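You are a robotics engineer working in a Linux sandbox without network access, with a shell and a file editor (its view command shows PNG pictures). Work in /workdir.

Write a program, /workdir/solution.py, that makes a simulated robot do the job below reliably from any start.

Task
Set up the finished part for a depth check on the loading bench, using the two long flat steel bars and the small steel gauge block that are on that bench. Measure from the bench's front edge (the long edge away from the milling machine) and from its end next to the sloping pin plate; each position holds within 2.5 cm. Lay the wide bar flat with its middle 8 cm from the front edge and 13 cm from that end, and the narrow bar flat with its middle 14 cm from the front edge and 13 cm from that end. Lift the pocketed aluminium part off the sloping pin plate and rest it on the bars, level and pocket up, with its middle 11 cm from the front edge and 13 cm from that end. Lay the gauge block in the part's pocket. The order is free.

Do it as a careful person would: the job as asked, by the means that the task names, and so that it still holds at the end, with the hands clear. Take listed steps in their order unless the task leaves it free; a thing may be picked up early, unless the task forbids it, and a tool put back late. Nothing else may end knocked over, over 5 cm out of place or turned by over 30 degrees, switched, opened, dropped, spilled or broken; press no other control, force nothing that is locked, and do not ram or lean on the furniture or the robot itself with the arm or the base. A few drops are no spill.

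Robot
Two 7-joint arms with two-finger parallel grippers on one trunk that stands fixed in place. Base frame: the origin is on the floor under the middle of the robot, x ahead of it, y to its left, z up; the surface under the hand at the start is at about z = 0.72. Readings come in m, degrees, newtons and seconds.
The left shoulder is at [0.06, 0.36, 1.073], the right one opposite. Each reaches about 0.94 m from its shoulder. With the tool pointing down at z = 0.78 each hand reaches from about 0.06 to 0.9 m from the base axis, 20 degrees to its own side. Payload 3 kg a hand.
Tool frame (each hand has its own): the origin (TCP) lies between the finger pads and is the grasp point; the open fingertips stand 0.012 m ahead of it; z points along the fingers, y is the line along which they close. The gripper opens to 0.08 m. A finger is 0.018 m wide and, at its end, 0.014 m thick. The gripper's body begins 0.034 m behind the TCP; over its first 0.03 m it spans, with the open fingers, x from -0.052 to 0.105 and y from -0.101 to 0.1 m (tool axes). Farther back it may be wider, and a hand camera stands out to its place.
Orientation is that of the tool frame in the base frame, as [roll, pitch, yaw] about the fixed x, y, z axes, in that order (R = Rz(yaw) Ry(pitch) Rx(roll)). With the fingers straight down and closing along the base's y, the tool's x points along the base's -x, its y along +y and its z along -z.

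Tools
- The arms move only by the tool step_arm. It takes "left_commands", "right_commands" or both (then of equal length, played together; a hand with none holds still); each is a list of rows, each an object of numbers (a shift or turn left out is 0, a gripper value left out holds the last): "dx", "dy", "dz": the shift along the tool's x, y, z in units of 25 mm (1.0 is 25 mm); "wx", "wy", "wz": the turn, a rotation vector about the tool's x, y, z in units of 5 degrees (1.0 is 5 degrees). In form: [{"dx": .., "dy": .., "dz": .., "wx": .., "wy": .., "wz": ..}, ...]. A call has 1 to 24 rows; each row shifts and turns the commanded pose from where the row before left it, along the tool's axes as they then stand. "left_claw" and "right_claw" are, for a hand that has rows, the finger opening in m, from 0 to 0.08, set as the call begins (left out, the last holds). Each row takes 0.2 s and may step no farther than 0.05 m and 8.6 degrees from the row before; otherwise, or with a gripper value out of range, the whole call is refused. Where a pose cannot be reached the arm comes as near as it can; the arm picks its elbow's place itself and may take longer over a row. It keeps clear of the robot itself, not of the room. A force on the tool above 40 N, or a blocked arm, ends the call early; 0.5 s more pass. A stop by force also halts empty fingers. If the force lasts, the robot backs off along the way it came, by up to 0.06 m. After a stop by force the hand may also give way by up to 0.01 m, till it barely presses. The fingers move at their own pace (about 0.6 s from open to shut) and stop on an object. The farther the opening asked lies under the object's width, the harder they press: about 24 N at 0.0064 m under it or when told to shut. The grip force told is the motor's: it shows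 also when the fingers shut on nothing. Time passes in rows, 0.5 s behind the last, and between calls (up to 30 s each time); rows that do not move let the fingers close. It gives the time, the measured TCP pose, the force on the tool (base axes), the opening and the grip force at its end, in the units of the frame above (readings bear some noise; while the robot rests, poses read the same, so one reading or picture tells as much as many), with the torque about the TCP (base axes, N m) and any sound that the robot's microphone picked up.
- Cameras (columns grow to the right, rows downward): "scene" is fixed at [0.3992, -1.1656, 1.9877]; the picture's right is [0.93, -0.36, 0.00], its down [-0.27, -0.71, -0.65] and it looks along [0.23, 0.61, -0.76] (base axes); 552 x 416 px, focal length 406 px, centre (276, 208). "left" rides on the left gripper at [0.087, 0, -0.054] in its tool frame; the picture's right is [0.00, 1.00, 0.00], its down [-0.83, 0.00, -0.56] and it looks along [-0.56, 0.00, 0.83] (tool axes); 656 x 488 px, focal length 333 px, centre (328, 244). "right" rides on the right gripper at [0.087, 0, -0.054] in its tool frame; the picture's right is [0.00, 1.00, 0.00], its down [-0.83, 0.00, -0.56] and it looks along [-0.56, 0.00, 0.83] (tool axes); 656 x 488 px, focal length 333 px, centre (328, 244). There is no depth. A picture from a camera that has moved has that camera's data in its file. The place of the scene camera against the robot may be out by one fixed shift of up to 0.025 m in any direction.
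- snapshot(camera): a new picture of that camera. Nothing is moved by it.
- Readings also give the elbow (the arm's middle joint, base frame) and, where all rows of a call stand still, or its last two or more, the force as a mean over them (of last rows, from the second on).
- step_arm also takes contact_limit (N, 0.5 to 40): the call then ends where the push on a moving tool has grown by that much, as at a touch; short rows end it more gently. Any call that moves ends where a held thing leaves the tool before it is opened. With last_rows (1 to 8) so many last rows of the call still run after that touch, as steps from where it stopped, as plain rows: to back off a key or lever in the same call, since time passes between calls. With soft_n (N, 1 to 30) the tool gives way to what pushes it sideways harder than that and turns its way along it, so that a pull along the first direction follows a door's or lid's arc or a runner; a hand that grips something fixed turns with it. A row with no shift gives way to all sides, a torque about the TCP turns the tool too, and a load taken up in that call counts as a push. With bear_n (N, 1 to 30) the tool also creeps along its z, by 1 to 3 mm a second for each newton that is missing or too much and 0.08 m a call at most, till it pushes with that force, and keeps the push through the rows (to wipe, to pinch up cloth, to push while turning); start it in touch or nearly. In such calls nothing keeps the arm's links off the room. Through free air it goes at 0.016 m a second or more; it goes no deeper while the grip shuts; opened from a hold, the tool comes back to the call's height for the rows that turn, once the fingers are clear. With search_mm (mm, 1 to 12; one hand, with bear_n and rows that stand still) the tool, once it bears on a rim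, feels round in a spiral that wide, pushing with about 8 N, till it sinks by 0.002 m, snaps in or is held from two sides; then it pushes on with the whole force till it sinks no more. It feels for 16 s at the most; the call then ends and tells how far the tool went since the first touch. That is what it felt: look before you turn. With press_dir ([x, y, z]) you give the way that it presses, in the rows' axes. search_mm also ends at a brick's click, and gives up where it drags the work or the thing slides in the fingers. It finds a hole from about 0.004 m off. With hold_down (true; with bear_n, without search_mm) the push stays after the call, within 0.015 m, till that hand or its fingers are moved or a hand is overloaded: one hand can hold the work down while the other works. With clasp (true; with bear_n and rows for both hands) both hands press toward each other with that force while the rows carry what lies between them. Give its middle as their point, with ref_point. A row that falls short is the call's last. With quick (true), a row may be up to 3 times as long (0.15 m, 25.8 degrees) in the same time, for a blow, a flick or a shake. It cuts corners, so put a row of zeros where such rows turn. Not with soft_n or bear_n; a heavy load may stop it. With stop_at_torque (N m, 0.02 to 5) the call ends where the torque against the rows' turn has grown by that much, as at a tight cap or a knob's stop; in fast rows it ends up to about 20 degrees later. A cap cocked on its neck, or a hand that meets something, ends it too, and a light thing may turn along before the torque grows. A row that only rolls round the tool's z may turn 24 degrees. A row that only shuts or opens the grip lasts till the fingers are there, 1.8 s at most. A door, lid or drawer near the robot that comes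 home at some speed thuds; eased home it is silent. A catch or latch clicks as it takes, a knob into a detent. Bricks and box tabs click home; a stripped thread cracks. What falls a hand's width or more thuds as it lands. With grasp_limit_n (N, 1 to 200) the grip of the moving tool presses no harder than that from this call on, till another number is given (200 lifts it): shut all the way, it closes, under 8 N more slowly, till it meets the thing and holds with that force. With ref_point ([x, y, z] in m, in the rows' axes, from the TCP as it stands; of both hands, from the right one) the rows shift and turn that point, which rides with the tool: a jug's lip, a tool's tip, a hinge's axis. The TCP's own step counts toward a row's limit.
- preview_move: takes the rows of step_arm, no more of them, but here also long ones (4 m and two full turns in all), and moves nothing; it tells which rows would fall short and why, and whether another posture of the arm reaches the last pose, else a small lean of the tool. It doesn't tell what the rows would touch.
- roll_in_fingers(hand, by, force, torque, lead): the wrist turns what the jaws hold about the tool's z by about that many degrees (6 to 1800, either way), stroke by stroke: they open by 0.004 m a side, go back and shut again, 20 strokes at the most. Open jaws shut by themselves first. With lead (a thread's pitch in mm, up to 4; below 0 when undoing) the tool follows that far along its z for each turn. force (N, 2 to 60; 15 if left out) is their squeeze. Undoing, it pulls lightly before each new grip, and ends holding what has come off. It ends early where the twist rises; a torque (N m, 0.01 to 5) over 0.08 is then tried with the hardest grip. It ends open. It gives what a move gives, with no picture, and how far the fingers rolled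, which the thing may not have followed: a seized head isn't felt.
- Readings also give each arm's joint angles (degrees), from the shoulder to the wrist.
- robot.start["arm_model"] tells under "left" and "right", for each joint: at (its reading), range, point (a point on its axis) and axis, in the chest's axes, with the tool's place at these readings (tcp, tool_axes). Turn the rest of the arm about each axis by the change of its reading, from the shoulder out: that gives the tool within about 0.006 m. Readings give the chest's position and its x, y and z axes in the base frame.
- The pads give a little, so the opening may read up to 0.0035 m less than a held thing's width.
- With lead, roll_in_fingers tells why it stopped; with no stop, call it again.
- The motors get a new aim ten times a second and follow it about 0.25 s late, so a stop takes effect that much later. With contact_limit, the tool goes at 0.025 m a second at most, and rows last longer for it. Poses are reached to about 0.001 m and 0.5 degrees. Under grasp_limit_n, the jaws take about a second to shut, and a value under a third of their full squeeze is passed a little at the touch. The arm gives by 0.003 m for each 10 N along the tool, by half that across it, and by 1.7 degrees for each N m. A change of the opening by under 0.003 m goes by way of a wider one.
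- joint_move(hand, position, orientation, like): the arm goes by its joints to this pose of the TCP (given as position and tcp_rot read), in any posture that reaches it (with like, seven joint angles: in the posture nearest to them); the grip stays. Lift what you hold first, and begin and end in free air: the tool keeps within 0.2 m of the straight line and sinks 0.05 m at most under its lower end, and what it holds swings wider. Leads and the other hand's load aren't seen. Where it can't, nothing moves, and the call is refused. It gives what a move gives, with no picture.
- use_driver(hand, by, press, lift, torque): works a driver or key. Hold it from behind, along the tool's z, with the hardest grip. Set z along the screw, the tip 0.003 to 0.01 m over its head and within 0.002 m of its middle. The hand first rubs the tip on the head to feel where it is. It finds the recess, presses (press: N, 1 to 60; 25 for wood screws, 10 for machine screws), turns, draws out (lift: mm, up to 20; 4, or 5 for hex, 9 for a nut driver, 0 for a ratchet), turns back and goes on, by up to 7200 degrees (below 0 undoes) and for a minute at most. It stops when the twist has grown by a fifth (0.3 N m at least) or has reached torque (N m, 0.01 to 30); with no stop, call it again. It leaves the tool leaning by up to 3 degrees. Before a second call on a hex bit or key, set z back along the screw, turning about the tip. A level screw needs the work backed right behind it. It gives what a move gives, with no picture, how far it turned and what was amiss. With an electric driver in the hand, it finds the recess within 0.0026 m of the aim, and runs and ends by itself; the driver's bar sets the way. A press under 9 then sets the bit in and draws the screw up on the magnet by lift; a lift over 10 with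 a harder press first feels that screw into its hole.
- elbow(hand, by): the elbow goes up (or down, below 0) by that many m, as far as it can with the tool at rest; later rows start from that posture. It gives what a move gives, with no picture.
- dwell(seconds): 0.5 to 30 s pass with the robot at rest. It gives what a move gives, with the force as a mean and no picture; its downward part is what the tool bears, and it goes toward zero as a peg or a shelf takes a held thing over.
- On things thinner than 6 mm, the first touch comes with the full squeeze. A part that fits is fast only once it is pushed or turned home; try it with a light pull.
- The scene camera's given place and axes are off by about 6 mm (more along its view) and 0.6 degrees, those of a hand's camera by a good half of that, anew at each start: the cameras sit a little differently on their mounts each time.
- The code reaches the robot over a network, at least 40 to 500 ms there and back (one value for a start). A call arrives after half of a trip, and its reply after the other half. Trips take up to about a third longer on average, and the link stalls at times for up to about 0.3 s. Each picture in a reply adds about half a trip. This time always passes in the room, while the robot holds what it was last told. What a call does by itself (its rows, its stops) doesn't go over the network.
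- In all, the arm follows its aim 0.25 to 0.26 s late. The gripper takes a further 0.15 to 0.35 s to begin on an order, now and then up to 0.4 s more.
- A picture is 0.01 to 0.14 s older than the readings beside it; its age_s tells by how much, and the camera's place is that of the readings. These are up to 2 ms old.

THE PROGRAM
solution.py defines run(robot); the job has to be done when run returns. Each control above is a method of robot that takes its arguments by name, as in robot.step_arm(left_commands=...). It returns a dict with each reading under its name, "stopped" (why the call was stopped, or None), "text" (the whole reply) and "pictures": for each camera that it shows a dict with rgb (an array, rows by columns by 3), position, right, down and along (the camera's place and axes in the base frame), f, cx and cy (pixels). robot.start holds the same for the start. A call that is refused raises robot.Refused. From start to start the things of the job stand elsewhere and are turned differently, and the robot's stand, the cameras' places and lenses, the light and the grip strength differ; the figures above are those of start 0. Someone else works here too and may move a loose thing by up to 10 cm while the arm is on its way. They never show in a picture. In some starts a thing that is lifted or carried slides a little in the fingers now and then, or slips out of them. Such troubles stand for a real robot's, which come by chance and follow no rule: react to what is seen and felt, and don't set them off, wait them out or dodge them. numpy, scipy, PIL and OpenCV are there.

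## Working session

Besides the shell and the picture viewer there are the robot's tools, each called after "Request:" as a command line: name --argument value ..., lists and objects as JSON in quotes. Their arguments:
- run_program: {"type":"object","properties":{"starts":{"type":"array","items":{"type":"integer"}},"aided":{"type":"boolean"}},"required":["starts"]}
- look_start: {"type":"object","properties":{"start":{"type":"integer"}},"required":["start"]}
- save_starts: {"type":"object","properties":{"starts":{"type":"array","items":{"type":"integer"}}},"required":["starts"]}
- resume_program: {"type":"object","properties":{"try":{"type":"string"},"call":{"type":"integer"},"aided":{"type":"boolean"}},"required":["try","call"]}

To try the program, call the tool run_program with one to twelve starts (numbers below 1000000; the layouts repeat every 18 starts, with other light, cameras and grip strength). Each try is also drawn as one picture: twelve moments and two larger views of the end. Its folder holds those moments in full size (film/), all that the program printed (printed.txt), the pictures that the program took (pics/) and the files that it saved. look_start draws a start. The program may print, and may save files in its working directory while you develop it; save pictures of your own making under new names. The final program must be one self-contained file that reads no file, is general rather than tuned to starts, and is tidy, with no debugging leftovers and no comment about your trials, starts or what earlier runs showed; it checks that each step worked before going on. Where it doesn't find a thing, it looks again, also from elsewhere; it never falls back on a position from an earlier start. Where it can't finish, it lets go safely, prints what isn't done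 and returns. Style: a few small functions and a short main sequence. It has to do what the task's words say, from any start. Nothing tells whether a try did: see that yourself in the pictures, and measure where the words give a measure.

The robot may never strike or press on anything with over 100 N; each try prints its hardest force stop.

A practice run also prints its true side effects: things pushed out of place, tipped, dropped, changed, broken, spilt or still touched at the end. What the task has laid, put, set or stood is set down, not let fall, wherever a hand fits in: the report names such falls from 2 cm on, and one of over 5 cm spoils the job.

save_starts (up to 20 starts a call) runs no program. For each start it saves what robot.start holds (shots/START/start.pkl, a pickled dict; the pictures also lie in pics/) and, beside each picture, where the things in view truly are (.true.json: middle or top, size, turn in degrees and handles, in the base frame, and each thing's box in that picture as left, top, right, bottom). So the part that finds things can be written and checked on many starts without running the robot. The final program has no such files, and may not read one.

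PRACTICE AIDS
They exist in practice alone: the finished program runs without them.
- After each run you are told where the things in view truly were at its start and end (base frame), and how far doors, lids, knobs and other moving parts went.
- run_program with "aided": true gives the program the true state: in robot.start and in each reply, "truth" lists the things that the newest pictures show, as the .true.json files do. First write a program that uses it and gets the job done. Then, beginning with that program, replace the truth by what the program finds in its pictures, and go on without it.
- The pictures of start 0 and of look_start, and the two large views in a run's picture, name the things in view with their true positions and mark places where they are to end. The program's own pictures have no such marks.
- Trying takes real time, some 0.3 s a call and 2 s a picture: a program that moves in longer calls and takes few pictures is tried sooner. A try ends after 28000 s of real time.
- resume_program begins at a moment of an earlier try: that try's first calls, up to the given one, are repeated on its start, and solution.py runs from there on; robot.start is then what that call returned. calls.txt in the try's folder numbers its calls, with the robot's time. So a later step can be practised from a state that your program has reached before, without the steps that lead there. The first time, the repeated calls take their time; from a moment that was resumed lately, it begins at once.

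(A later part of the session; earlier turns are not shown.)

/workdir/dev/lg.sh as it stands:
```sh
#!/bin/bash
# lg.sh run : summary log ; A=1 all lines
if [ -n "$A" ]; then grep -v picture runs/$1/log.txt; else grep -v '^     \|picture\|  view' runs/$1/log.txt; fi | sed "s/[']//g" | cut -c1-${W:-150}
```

```bash
cd /workdir && dev/lg.sh 008_start3
```

```text
   bench 0.9
  bench 0.43 e2 -0 y0.2
  survey part [((0.52), (0.52), e4 -2 4 y0 t14/14), ((0.31), (0.31), e-10 -16 5 y-1 t14/14), ((0.3), (0.3), e-10 -16 5 y-0 t14/14)]
  inspect part [((0.57), (0.57), e3 -3 3 y0 t14/14), ((0.55), (0.57), e3 -3 3 y0 t14/14), ((0.51), (0.55), e3 -3 3 y0 t14/14)]
  survey wide bar [((0.31), (0.51), e1 6 3 y0 t0/0), ((0.31), (0.51), e1 7 3 y0 t0/0), ((0.31), (0.5), e1 7 4 y0 t0/0)]
  inspect wide bar [((0.39), (0.62), e3 0 -2 y1 t0/0), ((0.39), (0.62), e3 0 -2 y1 t0/0), ((0.37), (0.62), e3 0 -2 y1 t0/0)]
  survey narrow bar [((0.34), (0.46), e7 5 8 y1 t0/0), ((0.34), (0.46), e3 -2 -6 y1 t0/0), ((0.32), (0.42), e6 6 7 y0 t0/0)]
  inspect narrow bar [((0.36), (0.47), e3 -1 -4 y1 t0/0), ((0.34), (0.45), e3 2 1 y1 t0/0), ((0.33), (0.44), e3 2 1 y0 t0/0)]
  survey gauge block [((0.32), (0.51), e-12 18 28 y2 t0/0), ((0.23), (0.28), e-210 -163 4 y-87 t0/0), ((0.21), (0.26), e-424 -10 -64 y86 t0/0)]
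  inspect gauge block [((0.31), (0.58), e2 1 3 y1 t0/0), ((0.3), (0.58), e2 1 3 y1 t0/0), ((0.29), (0.58), e2 0 2 y2 t0/0)]
TRANSFER wide bar [ 0.08 -0.13  0.01]
  inspect wide bar [((0.36), (0.58), e3 0 -2 y1 t0/0), ((0.35), (0.58), e3 0 -2 y0 t0/0), ((0.35), (0.58), e3 0 -2 y0 t0/0)]
  grasp 27.7 right 0.028 [-0.     0.     0.002] [ 0. -0.  0.] [0.523, 25.386, 0.563, -17.072]
  near 0.62 e3 0 0 y1 t0/0
  short 0.0001
  short 0.0017
  inspect wide bar [((0.32), (0.44), e4 -0 -4 y0 t0/0), ((0.32), (0.44), e4 -0 -4 y0 t0/0), ((0.32), (0.44), e4 -0 -4 y0 t0/0)]
TRANSFER narrow bar [ 0.14 -0.13  0.01]
  inspect narrow bar [((0.37), (0.49), e3 -1 -4 y1 t0/0), ((0.37), (0.49), e3 -1 -4 y1 t0/0), ((0.36), (0.5), e3 -1 -4 y1 t0/0)]
  grasp 16.6 right 0.014 [0.    0.    0.002] [ 0. -0.  0.] [0.342, 32.166, 0.592, -12.496]
  near 0.48 e3 -1 0 y1 t0/0
  short 0.0003
  short 0.0017
  inspect narrow bar [((0.42), (0.49), e2 -0 -4 y0 t0/0), ((0.42), (0.49), e2 -0 -4 y0 t0/0), ((0.42), (0.49), e2 -0 -4 y0 t0/0)]
TRANSFER part [ 0.11  -0.13   0.035]
  inspect part [((0.56), (0.56), e3 -4 3 y0 t14/14), ((0.54), (0.56), e3 -4 3 y0 t14/14), ((0.52), (0.56), e3 -4 3 y0 t14/14)]
  grasp 63.5 left 0.0235 [ 0.    -0.036  0.002] [-10. -10.   0.] [0.597, 101.359, 0.707, -48.614]
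  near 0.42 e3 -4 3 y0 t14/14
  short -0.0019
  short 0.0002
  inspect part [((0.59), (0.59), e3 -0 -4 y1 t0/0), ((0.57), (0.59), e3 -0 -4 y1 t0/0), ((0.57), (0.59), e4 -0 -4 y1 t0/0)]
TRANSFER gauge block [ 0.113 -0.129  0.034]
  inspect gauge block [((0.28), (0.59), e3 0 3 y1 t0/0), ((0.27), (0.59), e3 0 3 y1 t0/0), ((0.23), (0.41), e29 138 20 y88 t0/0)]
  grasp 34.6 right 0.035 [0.    0.    0.003] [ 0. -0.  0.] [0.688, 25.109, 0.573, 75.77]
  near 0.58 e3 0 3 y1 t0/0
  short -0.0021
  short 0.0012
  inspect part [((0.57), (0.57), e3 -0 -3 y1 t0/0), ((0.57), (0.57), e3 -0 -3 y1 t0/0), ((0.55), (0.57), e3 -0 -3 y1 t0/0)]
  inspect gauge block [((0.37), (0.47), e4 -2 -6 y0 t0/0), ((0.36), (0.47), e4 -2 -6 y-0 t0/0), ((0.33), (0.47), e3 -1 -5 y0 t0/0)]
Done: the part rests on both bars, with the block in its pocket.
```

```bash
cd /workdir && ls runs/008_start0 | grep -v '^k0' ; ls runs/008_start0/film | head -30; du -sh runs; df -h /workdir | tail -1; tail -3 runs/008_start0/calls.txt | cut -c1-200
```

```text
calls.txt
film
film.png
log.txt
pics
printed.txt
solution.py
00_0s.png
01_32s.png
02_51s.png
03_79s.png
04_98s.png
05_127s.png
06_154s.png
07_202s.png
08_239s.png
09_298s.png
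10_352s.png
11_432s.png
560M	runs
/dev/vda        252G  2.0G   80G   3% /
228 423.6 s snapshot
229 429.9 s step_arm
230 431.6 s step_arm
```

Request:
run_program --starts '[37,38,40,41,42,43,44,45,46,47,48,49]' --aided true

```text
start 37: the program ran to its end; ended at 299 s after 162 calls; force stops 0; side effects: none; picture: runs/009_start37/film.png
truly, at the start (base frame, m): steel parallel middle [0.587, -0.291, 0.725], turned -90.0 degrees; loading bench top top [0.81, -0.47, 0.72], turned -90.0 degrees; steel parallel middle [0.718, -0.325, 0.725], turned -90.0 degrees; milled part middle [0.316, 0.323, 0.946], turned -90.0 degrees; gauge block middle [0.775, -0.129, 0.724], turned 7.0 degrees
truly, at the end (base frame, m): steel parallel middle [0.538, -0.004, 0.725], turned -90.0 degrees; loading bench top top [0.81, -0.47, 0.72], turned -90.0 degrees; steel parallel middle [0.598, -0.005, 0.725], turned -90.0 degrees; milled part middle [0.569, -0.004, 0.742], turned -90.0 degrees; gauge block middle [0.569, 0.001, 0.749], turned 0.0 degrees
truly, parts that move: digital scale tare button slides from 0 (shut) to 2 (open) mm: -0 at the start, -0 to -0 on the way, -0 at the end; gauge slider slides from 0 (shut) to 90 (open) mm: 1.5 at the start, 1.5 to 1.5 on the way, 1.5 at the end; first stand drawer slides from 0 (shut) to 340 (open) mm: 0 at the start, 0 to 0 on the way, 0 at the end; second stand drawer slides from 0 (shut) to 340 (open) mm: 0 at the start, 0 to 0 on the way, 0 at the end
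the right hand lost its load ...

start 38: the program ran to its end; ended at 262 s after 181 calls; force stops 0; side effects: none; picture: runs/009_start38/film.png
truly, at the start (base frame, m): steel parallel middle [0.806, -0.069, 0.725], turned -90.0 degrees; loading bench top top [0.96, -0.42, 0.72], turned -90.0 degrees; steel parallel middle [0.792, -0.374, 0.725], turned -90.0 degrees; milled part middle [0.466, 0.373, 0.946], turned -90.0 degrees; gauge block middle [0.722, -0.382, 0.724], turned -96.0 degrees
truly, at the end (base frame, m): steel parallel middle [0.691, 0.052, 0.725], turned -90.0 degrees; loading bench top top [0.96, -0.42, 0.72], turned -90.0 degrees; steel parallel middle [0.75, 0.05, 0.725], turned -90.0 degrees; milled part middle [0.722, 0.058, 0.742], turned -90.0 degrees; gauge block middle [0.722, -0.382, 0.724], turned -96.0 degrees
truly, parts that move: digital scale tare button slides from 0 (shut) to 2 (open) mm: -0 at the start, -0 to -0 on the way, -0 at the end; gauge slider slides from 0 (shut) to 90 (open) mm: 1.5 at the start, 1.5 to 1.5 on the way, 1.5 at the end
no hand reaches the gauge block and its goal ... 
no hand reaches the gauge block and its goal ... 
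no hand reaches the gauge block and its goal ... 
no hand reaches the gauge block and its goal ... 
no hand reaches the gauge block and its goal ... 
no hand reaches the gauge block and its goal ... 
no hand reaches the gauge block and its goal ... 
no hand reaches the gauge block and its goal ... 
no hand reaches the gauge block and its goal ... 
no hand reaches the gauge block and its goal ... 
no hand reaches the gauge block and its goal ... 
no hand reaches the gauge block and its goal ... 
no hand reaches the gauge block and its goal ... 
no hand reaches the gauge block and its goal ... 
no hand reaches the gauge block and its goal ... 
no hand reaches the gauge block and its goal ... 
no hand reaches the gauge block and its goal ... 
no hand reaches the gauge block and its goal ... 
no hand reaches the gauge block and its goal ... 
no hand reaches the gauge block and its goal ... 
no hand reaches the gauge block and its goal ... 
Not done: the gauge block is not in its place. ...

start 40: the program ran to its end; ended at 631 s after 436 calls; force stops 0; side effects: none; picture: runs/009_start40/film.png
truly, at the start (base frame, m): steel parallel middle [0.626, -0.315, 0.725], turned -90.0 degrees; loading bench top top [0.91, -0.47, 0.72], turned -90.0 degrees; steel parallel middle [0.717, -0.2, 0.725], turned -90.0 degrees; milled part middle [0.416, 0.323, 0.946], turned -90.0 degrees; gauge block middle [0.698, -0.371, 0.724], turned -172.0 degrees
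truly, at the end (base frame, m): loading bench top top [0.91, -0.47, 0.72], turned -90.0 degrees; steel parallel middle [0.7, 0.002, 0.725], turned -90.0 degrees; milled part middle [0.671, 0.001, 0.742], turned -89.0 degrees; gauge block middle [0.704, -0.372, 0.73], turned 8.0 degrees
truly, parts that move: digital scale tare button slides from 0 (shut) to 2 (open) mm: -0 at the start, -0 to -0 on the way, -0 at the end; first stand drawer slides from 0 (shut) to 340 (open) mm: 0 at the start, 0 to 0 on the way, 0 at the end; gauge slider slides from 0 (shut) to 90 (open) mm: 1.5 at the start, 1.5 to 1.5 on the way, 1.5 at the end
the right arm stopped: stopped in row 8 (right hand): the held thing l ... s now the measured one
the part has moved ... 
the right arm stopped: stopped in row 3 (right hand): the held thing l ... s now the measured one
something is in the fingers' way at the gauge block ... 
something is in the fingers' way at the gauge block ... 
something is in the fingers' way at the gauge block ... 
the fingers missed the gauge block ... 
something is in the fingers' way at the gauge block ... 
something is in the fingers' way at the gauge block ... 
no hand reaches the gauge block and its goal ... 
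the gauge block has moved ... 
the gauge block has moved ... 
no hand reaches the gauge block and its goal ... 
no hand reaches the gauge block and its goal ... 
no hand reaches the gauge block and its goal ... 
no hand reaches the gauge block and its goal ... 
no hand reaches the gauge block and its goal ... 
no hand reaches the gauge block and its goal ... 
no hand reaches the gauge block and its goal ... 
no hand reaches the gauge block and its goal ... 
no hand reaches the gauge block and its goal ... 
Not done: the gauge block is not in its place. ...

start 41: the program ran to its end; ended at 360 s after 199 calls; force stops 0; side effects: none; picture: runs/009_start41/film.png
truly, at the start (base frame, m): steel parallel middle [0.609, -0.389, 0.725], turned -90.0 degrees; loading bench top top [0.81, -0.42, 0.72], turned -90.0 degrees; steel parallel middle [0.51, -0.253, 0.725], turned -90.0 degrees; milled part middle [0.316, 0.373, 0.946], turned -90.0 degrees; gauge block middle [0.808, -0.212, 0.724], turned -113.0 degrees
truly, at the end (base frame, m): steel parallel middle [0.539, 0.046, 0.725], turned -90.0 degrees; loading bench top top [0.81, -0.42, 0.72], turned -90.0 degrees; steel parallel middle [0.598, 0.047, 0.725], turned -91.0 degrees; milled part middle [0.568, 0.047, 0.742], turned -90.0 degrees; gauge block middle [0.564, 0.044, 0.749], turned 0.0 degrees
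truly, parts that move: digital scale tare button slides from 0 (shut) to 2 (open) mm: -0 at the start, -0 to -0 on the way, -0 at the end; gauge slider slides from 0 (shut) to 90 (open) mm: 1.5 at the start, 1.5 to 1.5 on the way, 1.5 at the end; first stand drawer slides from 0 (shut) to 340 (open) mm: 0 at the start, 0 to 0 on the way, 0 at the end; second stand drawer slides from 0 (shut) to 340 (open) mm: 0 at the start, 0 to 0 on the way, 0 at the end
the right arm stopped: stopped in row 18 (right hand): the held thing  ... s now the measured one
the right hand lost its load ...

start 42: the program ran to its end; ended at 412 s after 233 calls; force stops 0; side effects: none; picture: runs/009_start42/film.png
truly, at the start (base frame, m): steel parallel middle [0.685, -0.46, 0.725], turned -90.0 degrees; loading bench top top [0.81, -0.47, 0.72], turned -90.0 degrees; steel parallel middle [0.564, -0.206, 0.725], turned -90.0 degrees; milled part middle [0.316, 0.323, 0.946], turned -90.0 degrees; gauge block middle [0.596, -0.36, 0.724], turned -139.0 degrees
truly, at the end (base frame, m): steel parallel middle [0.541, 0.0, 0.725], turned -90.0 degrees; loading bench top top [0.81, -0.47, 0.72], turned -90.0 degrees; steel parallel middle [0.601, -0.003, 0.725], turned -90.0 degrees; milled part middle [0.571, -0.001, 0.742], turned -90.0 degrees; gauge block middle [0.57, -0.002, 0.749], turned 179.0 degrees
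truly, parts that move: digital scale tare button slides from 0 (shut) to 2 (open) mm: -0 at the start, -0 to -0 on the way, -0 at the end; gauge slider slides from 0 (shut) to 90 (open) mm: 1.5 at the start, 1.5 to 1.5 on the way, 1.5 at the end
the gauge block has moved ... 
the gauge block has moved ... 
the gauge block has moved ... 
the gauge block has moved ... 
the gauge block has moved ... 
the gauge block has moved ...

start 43: the program ran to its end; ended at 285 s after 155 calls; force stops 0; side effects: none; picture: runs/009_start43/film.png
truly, at the start (base frame, m): steel parallel middle [0.475, -0.179, 0.725], turned -90.0 degrees; loading bench top top [0.81, -0.47, 0.72], turned -90.0 degrees; steel parallel middle [0.671, -0.415, 0.725], turned -90.0 degrees; milled part middle [0.316, 0.323, 0.946], turned -90.0 degrees; gauge block middle [0.724, -0.381, 0.724], turned -90.0 degrees
truly, at the end (base frame, m): steel parallel middle [0.544, -0.002, 0.725], turned -90.0 degrees; loading bench top top [0.81, -0.47, 0.72], turned -90.0 degrees; milled part middle [0.572, -0.002, 0.742], turned -90.0 degrees; gauge block middle [0.571, -0.003, 0.749], turned -90.0 degrees
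truly, parts that move: digital scale tare button slides from 0 (shut) to 2 (open) mm: -0 at the start, -0 to -0 on the way, -0 at the end
the right arm stopped: stopped in row 3 (right hand): the held thing l ... s now the measured one

start 44: the program ran to its end; ended at 374 s after 229 calls; force stops 0; side effects: none; picture: runs/009_start44/film.png
truly, at the start (base frame, m): steel parallel middle [0.591, -0.064, 0.725], turned -90.0 degrees; loading bench top top [0.81, -0.47, 0.72], turned -90.0 degrees; steel parallel middle [0.516, -0.329, 0.725], turned -90.0 degrees; milled part middle [0.316, 0.323, 0.946], turned -90.0 degrees; gauge block middle [0.64, -0.107, 0.724], turned -53.0 degrees
truly, at the end (base frame, m): steel parallel middle [0.541, -0.001, 0.725], turned -90.0 degrees; loading bench top top [0.81, -0.47, 0.72], turned -90.0 degrees; milled part middle [0.571, -0.002, 0.742], turned -90.0 degrees; gauge block middle [0.572, -0.003, 0.749], turned -90.0 degrees
truly, parts that move: digital scale tare button slides from 0 (shut) to 2 (open) mm: -0 at the start, -0 to -0 on the way, -0 at the end
the right hand lost its load ... 
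the fingers missed the gauge block ... 
the right arm stopped: stopped in row 15 (right hand): the held thing  ... s now the measured one

start 45: the program ran to its end; ended at 551 s after 326 calls; force stops 0; side effects: none; picture: runs/009_start45/film.png
truly, at the start (base frame, m): steel parallel middle [0.5, -0.158, 0.725], turned -90.0 degrees; loading bench top top [0.81, -0.47, 0.72], turned -90.0 degrees; steel parallel middle [0.642, -0.181, 0.725], turned -90.0 degrees; milled part middle [0.316, 0.323, 0.946], turned -90.0 degrees; gauge block middle [0.593, -0.437, 0.724], turned 19.0 degrees
truly, at the end (base frame, m): steel parallel middle [0.544, -0.004, 0.725], turned -90.0 degrees; loading bench top top [0.81, -0.47, 0.72], turned -90.0 degrees; steel parallel middle [0.603, -0.004, 0.725], turned -90.0 degrees; milled part middle [0.574, -0.002, 0.742], turned -90.0 degrees; gauge block middle [0.575, 0.0, 0.749], turned 0.0 degrees
truly, parts that move: digital scale tare button slides from 0 (shut) to 2 (open) mm: -0 at the start, -0 to -0 on the way, -0 at the end; gauge slider slides from 0 (shut) to 90 (open) mm: 1.5 at the start, 1.5 to 1.5 on the way, 1.5 at the end
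the right arm stopped: stopped in row 3 (right hand): the held thing l ... s now the measured one
something is in the fingers' way at the gauge block ... 
something is in the fingers' way at the gauge block ... 
the fingers missed the gauge block ... 
the fingers missed the gauge block ... 
the gauge block has moved ... 
something is in the fingers' way at the gauge block ... 
the gauge block has moved ... 
something is in the fingers' way at the gauge block ...

start 46: the program ran to its end; ended at 246 s after 143 calls; force stops 0; side effects: none; picture: runs/009_start46/film.png
truly, at the start (base frame, m): steel parallel middle [0.473, -0.293, 0.725], turned -90.0 degrees; loading bench top top [0.81, -0.47, 0.72], turned -90.0 degrees; steel parallel middle [0.658, 0.01, 0.725], turned -90.0 degrees; milled part middle [0.316, 0.323, 0.946], turned -90.0 degrees; gauge block middle [0.828, -0.234, 0.724], turned -77.0 degrees
truly, at the end (base frame, m): steel parallel middle [0.541, -0.007, 0.725], turned -90.0 degrees; loading bench top top [0.81, -0.47, 0.72], turned -90.0 degrees; steel parallel middle [0.601, -0.008, 0.725], turned -90.0 degrees; milled part middle [0.572, -0.005, 0.742], turned -90.0 degrees; gauge block middle [0.572, -0.004, 0.749], turned -90.0 degrees
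truly, parts that move: digital scale tare button slides from 0 (shut) to 2 (open) mm: -0 at the start, -0 to -0 on the way, -0 at the end; gauge slider slides from 0 (shut) to 90 (open) mm: 1.5 at the start, 1.5 to 1.5 on the way, 1.5 at the end
the wide bar has moved ...

start 47: the program ran to its end; ended at 311 s after 170 calls; force stops 0; side effects: none; picture: runs/009_start47/film.png
truly, at the start (base frame, m): steel parallel middle [0.645, -0.212, 0.725], turned -90.0 degrees; loading bench top top [0.86, -0.47, 0.72], turned -90.0 degrees; steel parallel middle [0.691, -0.29, 0.725], turned -90.0 degrees; milled part middle [0.366, 0.323, 0.946], turned -90.0 degrees; gauge block middle [0.912, -0.291, 0.724], turned -151.0 degrees
truly, at the end (base frame, m): steel parallel middle [0.591, -0.007, 0.725], turned -90.0 degrees; loading bench top top [0.86, -0.47, 0.72], turned -90.0 degrees; steel parallel middle [0.65, -0.003, 0.725], turned -90.0 degrees; milled part middle [0.621, -0.005, 0.742], turned -90.0 degrees; gauge block middle [0.62, -0.008, 0.749], turned 179.0 degrees
truly, parts that move: digital scale tare button slides from 0 (shut) to 2 (open) mm: -0 at the start, -0 to -0 on the way, -0 at the end; gauge slider slides from 0 (shut) to 90 (open) mm: 1.5 at the start, 1.5 to 1.5 on the way, 1.5 at the end; first stand drawer slides from 0 (shut) to 340 (open) mm: 0 at the start, 0 to 0 on the way, 0 at the end
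the wide bar has moved ...

start 48: the program ran to its end; ended at 1221 s after 681 calls; force stops 0; side effects: none; picture: runs/009_start48/film.png
truly, at the start (base frame, m): steel parallel middle [0.641, -0.252, 0.725], turned -90.0 degrees; loading bench top top [0.86, -0.42, 0.72], turned -90.0 degrees; steel parallel middle [0.553, -0.328, 0.725], turned -90.0 degrees; milled part middle [0.366, 0.373, 0.946], turned -90.0 degrees; gauge block middle [0.71, -0.23, 0.724], turned -20.0 degrees
truly, at the end (base frame, m): steel parallel middle [0.587, 0.048, 0.725], turned -91.0 degrees; loading bench top top [0.86, -0.42, 0.72], turned -90.0 degrees; steel parallel middle [0.577, -0.322, 0.727], turned -98.0 degrees; milled part middle [0.366, 0.373, 0.946], turned -90.0 degrees; gauge block middle [0.71, -0.23, 0.724], turned -20.0 degrees
truly, parts that move: digital scale tare button slides from 0 (shut) to 2 (open) mm: -0 at the start, -0 to -0 on the way, -0 at the end; gauge slider slides from 0 (shut) to 90 (open) mm: 1.5 at the start, 1.5 to 1.5 on the way, 1.5 at the end
the right hand lost its load ... 
the right arm stopped: stopped in row 2 (right hand): the held thing l ... s now the measured one
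the narrow bar stood on its edge ... 
the narrow bar stood on its edge ... 
the narrow bar has moved ... 
the narrow bar stood on its edge ... 
the narrow bar stood on its edge ... 
no hand reaches the narrow bar and its goal ... 
no hand reaches the narrow bar and its goal ... 
no hand reaches the narrow bar and its goal ... 
no hand reaches the narrow bar and its goal ... 
no hand reaches the narrow bar and its goal ... 
no hand reaches the narrow bar and its goal ... 
no hand reaches the narrow bar and its goal ... 
no hand reaches the narrow bar and its goal ... 
no hand reaches the narrow bar and its goal ... 
no hand reaches the narrow bar and its goal ... 
no hand reaches the narrow bar and its goal ... 
no hand reaches the narrow bar and its goal ... 
no hand reaches the narrow bar and its goal ... 
the narrow bar has moved ... 
no hand reaches the narrow bar and its goal ... 
no hand reaches the narrow bar and its goal ... 
Not done: the narrow bar is not in its place. ...

start 49: the program ran to its end; ended at 2559 s after 1271 calls; force stops 0; side effects: none; picture: runs/009_start49/film.png
truly, at the start (base frame, m): steel parallel middle [0.603, -0.528, 0.725], turned -90.0 degrees; loading bench top top [0.81, -0.42, 0.72], turned -90.0 degrees; steel parallel middle [0.543, -0.121, 0.725], turned -90.0 degrees; milled part middle [0.316, 0.373, 0.946], turned -90.0 degrees; gauge block middle [0.873, -0.31, 0.724], turned 55.0 degrees
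truly, at the end (base frame, m): steel parallel middle [0.546, 0.044, 0.725], turned -89.0 degrees; loading bench top top [0.81, -0.42, 0.72], turned -90.0 degrees; steel parallel middle [0.606, 0.046, 0.725], turned -90.0 degrees; milled part middle [0.317, 0.335, 0.946], turned -72.0 degrees; gauge block middle [0.873, -0.31, 0.724], turned 55.0 degrees
truly, parts that move: digital scale tare button slides from 0 (shut) to 2 (open) mm: -0 at the start, -0 to -0 on the way, -0 at the end; gauge slider slides from 0 (shut) to 90 (open) mm: 1.5 at the start, 1.5 to 1.5 on the way, 1.5 at the end
the wide bar has moved ... 
the narrow bar has moved ... 
the right hand lost its load ... 
the part has moved ... 
the part has moved ... 
the part has moved ... 
the part has moved ... 
the part has moved ... 
the part has moved ... 
the part has moved ... 
the part has moved ... 
the right arm stopped: stopped in row 7 (right hand): the held thing l ... s now the measured one
the part has moved ... 
the part has moved ... 
the part has moved ... 
the part was not found ... 
the part was not found ... 
the part was not found ... 
the part was not found ... 
the part was not found ... 
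the part was not found ... 
Not done: the part is not in its place. ...
```

```bash
cd /workdir && W=210 dev/lg.sh 009_start38 | grep -A9 -m1 "TRANSFER gauge"; grep "grasp" runs/009_start38/log.txt | head -3; echo; dev/lg.sh 009_start42 | grep -A100 -m1 "TRANSFER gauge" | grep -v TRANS | head -32; echo;  dev/lg.sh 009_start45 | grep -A100 -m1 "Trouble" | grep -v TRANS | head -30
```

```text
TRANSFER gauge block [ 0.109 -0.123  0.034]
  inspect gauge block [((0.13), (0.39), e158 350 12 y-77 t0/0), ((0.12), (0.39), e158 350 12 y-77 t0/0), ((0.12), (0.39), e156 349 14 y-78 t0/0)]
Trouble: no hand reaches the gauge block and its goal
TRANSFER gauge block [ 0.109 -0.123  0.034]
  inspect gauge block [((0.22), (0.38), e170 351 -3 y-78 t0/0), ((0.12), (0.38), e153 349 17 y-77 t0/0), ((0.12), (0.38), e154 349 16 y-77 t0/0)]
Trouble: no hand reaches the gauge block and its goal
TRANSFER gauge block [ 0.109 -0.123  0.034]
  inspect gauge block [((0.14), (0.4), e159 350 12 y-77 t0/0), ((0.13), (0.4), e158 349 13 y-77 t0/0), ((0.13), (0.4), e158 350 12 y-77 t0/0)]
Trouble: no hand reaches the gauge block and its goal
TRANSFER gauge block [ 0.109 -0.123  0.034]
  grasp 28.8 right 0.028 [0.    0.    0.005] [ 0. -4.  0.] [0.71, 23.466, 0.679, 11.945]
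  grasp 36.2 right 0.014 [0.04  0.    0.002] [0. 0. 0.] [0.657, 49.819, 0.71, 16.787]
  grasp 51.3 left 0.0235 [0.    0.036 0.002] [  0. -14.   0.] [0.309, -46.275, 0.681, -21.036]

  inspect gauge block [((0.21), (0.46), e313 -183 27 y54 t0/0), ((0.2), (0.46), e313 -183 27 y54 t0/0), ((0.2), (0.46), e313 -183 27 y54 t0/0)]
  grasp 108.0 right 0.02 [0.    0.    0.006] [  3. -36.   0.] [0.706, 155.378, 0.484, 91.449]
  near 0.06 e313 -183 27 y54 t0/0
Trouble: the gauge block has moved
  inspect gauge block [((0.22), (0.45), e312 -184 28 y55 t0/0), ((0.22), (0.46), e312 -184 28 y54 t0/0), ((0.22), (0.46), e312 -184 27 y54 t0/0)]
  inspect gauge block [((0.21), (0.47), e312 -184 26 y55 t0/0), ((0.21), (0.48), e313 -184 26 y54 t0/0), ((0.2), (0.48), e313 -184 26 y54 t0/0)]
  grasp 123.4 right 0.02 [0.    0.    0.006] [  3. -36.   0.] [0.706, 155.588, 0.484, 91.449]
  near 0.09 e312 -184 26 y55 t0/0
Trouble: the gauge block has moved
  inspect gauge block [((0.22), (0.47), e313 -184 25 y54 t0/0), ((0.21), (0.47), e313 -184 26 y55 t0/0), ((0.21), (0.47), e313 -184 26 y54 t0/0)]
  inspect gauge block [((0.21), (0.48), e313 -184 26 y55 t0/0), ((0.21), (0.48), e313 -184 26 y55 t0/0), ((0.2), (0.48), e313 -184 26 y54 t0/0)]
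  grasp 135.1 right 0.02 [ 0.    -0.     0.006] [  4. -36.   0.] [0.706, 155.714, 0.484, 91.449]
  near 0.19 e313 -184 26 y55 t0/0
Trouble: the gauge block has moved
  inspect gauge block [((0.23), (0.47), e312 -184 27 y54 t0/0), ((0.23), (0.47), e312 -184 27 y54 t0/0), ((0.22), (0.47), e312 -184 27 y54 t0/0)]
  inspect gauge block [((0.22), (0.46), e313 -184 26 y55 t0/0), ((0.21), (0.46), e312 -184 27 y54 t0/0), ((0.21), (0.46), e312 -184 27 y54 t0/0)]
  grasp 152.5 right 0.02 [0.    0.    0.006] [  4. -36.   0.] [0.706, 156.013, 0.484, 91.449]
  near 0.09 e313 -184 26 y55 t0/0
Trouble: the gauge block has moved
  inspect gauge block [((0.22), (0.46), e314 -184 25 y55 t0/0), ((0.21), (0.46), e313 -184 25 y55 t0/0), ((0.21), (0.46), e313 -184 25 y55 t0/0)]
  inspect gauge block [((0.22), (0.48), e312 -184 27 y55 t0/0), ((0.21), (0.48), e313 -184 25 y54 t0/0), ((0.21), (0.48), e313 -184 26 y54 t0/0)]
  grasp 169.1 right 0.02 [0.    0.    0.006] [  3. -36.   0.] [0.706, 155.565, 0.484, 91.449]
  near 0.05 e312 -184 27 y55 t0/0
Trouble: the gauge block has moved
  inspect gauge block [((0.22), (0.47), e313 -184 27 y55 t0/0), ((0.21), (0.48), e313 -184 26 y55 t0/0), ((0.2), (0.47), e313 -184 26 y55 t0/0)]
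  inspect gauge block [((0.22), (0.48), e312 -184 26 y54 t0/0), ((0.21), (0.48), e312 -184 27 y54 t0/0), ((0.21), (0.47), e314 -184 25 y54 t0/0)]
  grasp 189.4 right 0.02 [0.    0.    0.006] [  3. -36.   0.] [0.706, 154.921, 0.484, 91.449]
  near 0.06 e312 -184 26 y54 t0/0
Trouble: the gauge block has moved
  inspect gauge block []
  survey gauge block [((0.27), (0.27), e-8 9 46 y2 t0/0), ((0.18), (0.23), e111 307 40 y-37 t0/0), ((0.17), (0.23), e302 -50 22 y-48 t0/0)]
  inspect gauge block [((0.37), (0.37), e-3 1 11 y-1 t0/0), ((0.36), (0.36), e-3 1 10 y-0 t0/0), ((0.35), (0.37), e-3 1 10 y-1 t0/0)]

Trouble: the right arm stopped: stopped in row 3 (right hand): the held thing left the tool; the commanded pose is now the measured one
  inspect part [((0.53), (0.53), e3 2 -8 y-0 t14/14), ((0.52), (0.53), e2 2 -7 y0 t12/14), ((0.52), (0.53), e3 2 -8 y-0 t14/14)]
  inspect wide bar [((0.41), (0.46), e3 1 -7 y0 t0/0), ((0.41), (0.46), e3 1 -7 y0 t0/0), ((0.39), (0.46), e3 1 -7 y0 t0/0)]
  inspect narrow bar [((0.38), (0.49), e3 1 -6 y0 t0/0), ((0.38), (0.49), e3 1 -7 y0 t0/0), ((0.34), (0.45), e1 -1 1 y0 t0/0)]
  inspect gauge block [((0.14), (0.36), e263 294 15 y-18 t0/0)]
  inspect wide bar [((0.41), (0.44), e2 2 -7 y1 t0/0), ((0.4), (0.43), e2 2 -7 y0 t0/0), ((0.39), (0.43), e2 2 -7 y0 t0/0)]
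  grasp 28.7 right 0.028 [-0.02  -0.     0.002] [ 0. -0.  0.] [0.413, 20.17, 0.519, 10.049]
  near 0.43 e2 2 0 y1 t0/0
  short 0.0003
  short 0.0079
  inspect wide bar [((0.4), (0.49), e3 1 -7 y1 t0/0), ((0.4), (0.49), e3 1 -7 y1 t0/0), ((0.36), (0.47), e3 1 -7 y1 t0/0)]
  inspect narrow bar [((0.39), (0.48), e2 -0 -5 y0 t0/0), ((0.39), (0.48), e2 -0 -5 y0 t0/0), ((0.38), (0.48), e3 0 -7 y0 t0/0)]
  grasp 18.6 right 0.014 [-0.     0.     0.002] [0. 0. 0.] [0.54, 28.113, 0.578, 11.634]
  near 0.47 e2 -0 0 y0 t0/0
  short 0.0004
  short 0.0014
  inspect narrow bar [((0.41), (0.47), e3 0 -6 y-1 t0/0), ((0.41), (0.47), e3 0 -6 y-1 t0/0), ((0.39), (0.47), e3 0 -6 y-1 t0/0)]
  inspect part [((0.54), (0.54), e3 1 -6 y0 t14/14), ((0.52), (0.54), e3 2 -7 y-0 t14/14), ((0.52), (0.54), e3 2 -6 y-0 t14/14)]
  grasp 43.0 right 0.0235 [0.    0.036 0.002] [ -0. -14.   0.] [0.644, -25.652, 0.578, 11.934]
  near 0.42 e3 1 1 y0 t14/14
  short 0.0002
  short 0.0019
  inspect part [((0.52), (0.52), e2 2 -5 y-0 t0/0), ((0.5), (0.52), e2 2 -5 y0 t0/0), ((0.48), (0.52), e2 2 -6 y0 t0/0)]
  inspect gauge block [((0.15), (0.38), e263 294 16 y-19 t0/0), ((0.14), (0.37), e263 294 15 y-18 t0/0)]
  grasp 66.1 right 0.035 [ 0.    -0.     0.005] [  0. -16.   0.] [0.701, 118.918, 0.515, 96.898]
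  near 0.38 e263 294 16 y-19 t0/0
  short 0.005
Trouble: something is in the fingers way at the gauge block
  inspect gauge block [((0.14), (0.37), e262 294 16 y-19 t0/0), ((0.14), (0.36), e262 294 16 y-19 t0/0)]
  inspect gauge block [((0.14), (0.36), e263 294 14 y-18 t0/0), ((0.13), (0.34), e263 294 14 y-17 t0/0)]
```

```bash
cd /workdir/dev && cat p0_head.py p2_see.py
```

```text
"""Sets up the milled part on two steel bars for a depth check.

Poses are 4 x 4 matrices in the base frame. The bench's frame lies on its top, at the corner of the
front edge and the end by the pin plate, with x toward the machine and y toward the pin plate.
A thing's frame lies in the middle of its top face, with x along its length.
"""
from collections import namedtuple
from itertools import product

import cv2
import numpy as np
from numpy.linalg import inv, norm
from scipy import ndimage
from scipy.spatial.transform import Rotation

WIDE, NARROW, BLOCK, PART = "wide bar", "narrow bar", "gauge block", "part"
SIZE = {WIDE: (0.150, 0.028, 0.010), NARROW: (0.150, 0.014, 0.010),
        BLOCK: (0.035, 0.020, 0.009), PART: (0.125, 0.096, 0.025)}
POCKET = (0.086, 0.049, 0.010)
WALL = (SIZE[PART][1] - POCKET[1]) / 2
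FROM_FRONT = {WIDE: 0.08, NARROW: 0.14, PART: 0.11}
FROM_END = 0.13

BENCH_Z = 0.72
MAT_CORNER = (0.25, -0.01, 0)     # of the dark mat, in the bench's frame
PLATE_SLOPE, PLATE_Z = 14, 0.25   # the pin plate, and its height abreast of the bench's front edge
CARRY = 0.045                     # clears what lies on the bench, and the pins
PLAY = 0.016                      # how much wider than a thing the fingers open

HAND = [*product((-0.052, 0.105), (-0.101, 0.101), [-0.034]), *product((-0.05, 0.05), (-0.05, 0.05), [-0.21])]
FINGER_PROFILE = ((-0.003, 0.014), (0.017, 0.014), (-0.003, -0.014), (0.005, -0.06), (0.05, -0.06))
GRAIN = 0.007                     # edges fainter than this count little
SPREAD = (0.002, 0.002, 0.003, 0, 0, 1.5)

Grasp = namedtuple("Grasp", "cost arm pick put width")


class Trouble(Exception):
    """A step went wrong; the job goes on from a fresh look."""


# ---------------------------------------------------------------- geometry

def frame(x=0.0, y=0.0, z=0.0, yaw=0.0, pitch=0.0, roll=0.0):
    pose = np.eye(4)
    pose[:3, :3] = Rotation.from_euler("xyz", [roll, pitch, yaw], degrees=True).as_matrix()
    pose[:3, 3] = x, y, z
    return pose


def apply(pose, points):
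    return np.asarray(points) @ pose[:3, :3].T + pose[:3, 3]


def turned(pose, rotvec):
    """The pose turned about its own origin by a rotation vector in base axes."""
    out = pose.copy()
    out[:3, :3] = Rotation.from_rotvec(rotvec).as_matrix() @ pose[:3, :3]
    return out


def raised(pose, height):
    return frame(z=height) @ pose


def heading(pose):
    return np.degrees(np.arctan2(pose[1, 0], pose[0, 0]))


def wrap(angle, period=360):
    return (angle + period / 2) % period - period / 2


def apart(a, b):
    return norm(a[:3, 3] - b[:3, 3])


DOWN = frame(pitch=180)   # fingers down, the hand's camera looking toward +x


# ---------------------------------------------------------------- seeing

def rectangle(length, width, corner=0.0):
    """The straight sides of a rectangle, each as its two ends."""
    x, y = length / 2, width / 2
    return ([((corner - x, side, 0), (x - corner, side, 0)) for side in (-y, y)]
            + [((side, corner - y, 0), (side, y - corner, 0)) for side in (-x, x)])


def dotted(sides, count):
    return np.linspace(*np.transpose(sides, (1, 0, 2)), count, axis=1)


OUTLINE = {name: rectangle(*size[:2], 0.001) for name, size in SIZE.items()}
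OUTLINE[PART] = rectangle(*SIZE[PART][:2], 0.012) + rectangle(*POCKET[:2], 0.008)
MAT_OUTLINE = np.add([((0, 0, 0), (0, -0.05, 0)), ((0, 0, 0), (0, -0.5, 0)), ((0, 0, 0), (0.35, 0, 0))], MAT_CORNER)
BENCH_OUTLINE = [((0, 0, 0), (0, -0.5, 0)), ((0, 0, 0), (MAT_CORNER[0], 0, 0)), *MAT_OUTLINE]


def edges(shades):
    """Sharp edges without the soft shadows, as complex numbers: size up to 1, angle twice the edge's."""
    fine, coarse = (np.tensordot((-1, 1j), np.gradient(cv2.GaussianBlur(shades, (0, 0), blur), axis=(0, 1)), 1)
                    for blur in (0.8, 2.5))
    direction = np.exp(1j * np.angle(fine))
    sharp = np.maximum(abs(fine) - np.maximum((coarse / direction).real, 0), 0)
    field = ((direction * sharp) ** 2).sum(2)
    return field / (cv2.dilate(abs(field), np.ones((3, 3))) + GRAIN ** 2)


def soften(field, blur):
    return cv2.GaussianBlur(np.dstack([field.real, field.imag]).astype(np.float32), (0, 0), blur)


def agreement(scores, weights):
    """One score from those of an outline's sides (first axis), led by the weaker ones."""
    return np.average(np.sqrt(np.maximum(scores, 0) + 0.005), 0, weights + 1e-9) ** 2


class Picture:
    """A picture from a hand's camera, and what can be measured in it."""

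    def __init__(self, shot, tool, opening):
        self.shot, colours = shot, np.log(shot["rgb"] + np.float32(50))
        self.shades = np.dstack([colours.mean(2), 2 * (colours[..., 0] - colours[..., 2])])
        self.unhidden = np.ones(colours.shape[:2], np.float32)
        for side in (-1, 1):
            finger = [(x, side * (opening / 2 + y), z) for x in (-0.013, 0.013) for y, z in FINGER_PROFILE]
            cv2.fillConvexPoly(self.unhidden, cv2.convexHull(self.pixels(apply(tool, finger)).astype(np.int32)), 0)
        field = self.unhidden * edges(self.shades)
        self.edges = {blur: soften(field, blur) for blur in (6, 3, 1.5, 0.7)}

    def pixels(self, points):
        rays = points - self.shot["position"]
        scale = self.shot["f"] / np.maximum(rays @ self.shot["along"], 1e-3)
        return np.stack([rays @ self.shot["right"] * scale + self.shot["cx"] - 0.5,
                         rays @ self.shot["down"] * scale + self.shot["cy"] - 0.5], -1).astype(np.float32)

    def sample(self, image, points):
        return cv2.remap(image, self.pixels(points), None, cv2.INTER_LINEAR)

    def pixel_size(self, pose):
        return norm(pose[:3, 3] - self.shot["position"]) / self.shot["f"]

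    def search(self, outline, plane, half, count, pitch=0.001):
        """The likeliest poses of an outline that lies in a plane, within half = (x, y) of its origin."""
        pitch, reach = max(pitch, 0.8 * self.pixel_size(plane)), norm(outline, axis=2).max()
        x, y = np.add(half, reach)
        grid = np.mgrid[-x:x:pitch, -y:y:pitch, 0:1].transpose(1, 2, 3, 0)[:, :, 0]
        valid = cv2.erode(self.sample(self.unhidden, apply(plane, grid)), np.ones((7, 7))) > 0.99
        shades = cv2.GaussianBlur(self.shades, (0, 0), 0.4 * pitch / self.pixel_size(plane))
        field = soften(valid * -edges(self.sample(shades, apply(plane, grid))).conj(), 1)
        rim = int(reach / pitch) + 1
        grid = grid[rim:-rim, rim:-rim]
        rows, columns = grid.shape[:2]
        best, best_yaw = np.zeros((2, rows, columns))
        for yaw in np.arange(-90, 90, np.degrees(2 * pitch / reach)):
            sides = apply(frame(yaw=yaw), dotted(outline, 8))
            spans = (sides[:, -1] - sides[:, 0]) @ (1, 1j, 0)
            scores = []
            for side, turn in zip(np.rint(sides / pitch).astype(int) + rim, (spans / abs(spans)) ** 2):
                aligned = field @ np.float32([turn.real, turn.imag])
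                scores.append(sum(aligned[i:i + rows, j:j + columns] for i, j, _ in side) / len(side))
            score = agreement(scores, np.sqrt(abs(spans)))
            best_yaw[score > best] = yaw
            best = np.maximum(best, score)
        best *= best == ndimage.maximum_filter(best, 7)
        peaks = zip(*np.unravel_index(np.argsort(-best, None)[:count], best.shape))
        return [plane @ frame(*grid[peak], best_yaw[peak]) for peak in peaks]

    def fit(self, outline, pose, spread):
        """Lays an outline on the edges. spread: how far off x, y, z (m) and the turns (degrees) may be."""
        points = dotted(outline, 12)
        spans = points[:, -1:] - points[:, :1]
        pairs = np.stack([points, points + 0.01 * spans]).reshape(-1, 3)
        seen = self.sample(self.unhidden, apply(pose, points)) > 0.99
        weights = np.sqrt(norm(spans[:, 0], axis=1)) * seen.mean(1)

        def scores(tries, blur):
            turns = Rotation.from_rotvec(tries[:, 3:], degrees=True).as_matrix()
            here, ahead = np.split(apply(pose, pairs @ turns.transpose(0, 2, 1) + tries[:, None, :3]), 2, axis=1)
            direction = np.exp(2j * np.angle((self.pixels(ahead) - self.pixels(here)) @ (1, 1j)))
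            match = (self.sample(self.edges[blur], here) @ (1, 1j) / direction).real.reshape(-1, *seen.shape)
            return agreement(((match * seen).sum(2) / np.maximum(seen.sum(1), 1)).T, weights)

        random, mean, scatter = np.random.default_rng(0), np.zeros(6), np.diag(spread)
        coarsest = max(1.5, spread[0] / self.pixel_size(pose) / 2)
        for blur in np.repeat([blur for blur in self.edges if blur <= coarsest], 5):
            tries = mean + random.normal(size=(250, len(scatter))) @ scatter
            elite = tries[np.argsort(-scores(tries, blur))[:30]]
            scatter, mean = (elite - mean) / np.sqrt(len(elite)), elite.mean(0)
        score = scores(mean[None], 0.7)[0] * min(1, seen.mean() / 0.4)
        return score, pose @ turned(frame(*mean[:3]), np.radians(mean[3:]))

    def stands_out(self, size, pose, bench):
        """Near 1 where the inside of a top face differs from an even ground around it."""
        length, width, height = size
        inside = np.vstack([dotted(rectangle(k * length, k * width), 12) for k in (0.3, 0.6, 0.85)])
        around = dotted(rectangle(length + 0.034, width + 0.034), 12) - (0, 0, height)
        points = apply(pose, np.vstack([inside, around]))
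        shades = self.sample(cv2.GaussianBlur(self.shades, (0, 0), 1), points)
        zones = np.digitize(apply(inv(bench), points)[..., 0], (0, MAT_CORNER[0]))
        for zone in np.unique(zones[-4:]):
            shades[zones == zone] -= np.median(shades[-4:][zones[-4:] == zone], 0)
        even = 1 / (1 + (shades ** 2).sum(2) / 0.06 ** 2)
        return (1 - even[:-4].mean()) * np.average(even[-4:].mean(1), weights=np.repeat((length, width), 2) + 0.034)


def bench_in(picture):
    """The bench's frame, told by its two edges and by the dark mat's corner, or None."""
    def rated(guess):
        score, pose = picture.fit(BENCH_OUTLINE, guess, (0.006, 0.006, 0, 0, 0, 1))
        on_mat, beside = (picture.sample(picture.shades[..., 0], apply(pose, dotted(MAT_OUTLINE, 20) + shift))
                          for shift in ((0.01, -0.01, 0), (-0.005, 0.005, 0)))
        return score + np.median(beside - on_mat, axis=1).min(), pose

    corners = picture.search(MAT_OUTLINE - MAT_CORNER, frame(0.7, 0, BENCH_Z), (0.5, 0.6), 12, 0.004)
    score, pose = max((rated(corner @ inv(frame(*MAT_CORNER))) for corner in corners), key=lambda r: r[0])
    print('   bench', round(score, 2))  #DEV
    return pose if score > 0.63 else None
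```

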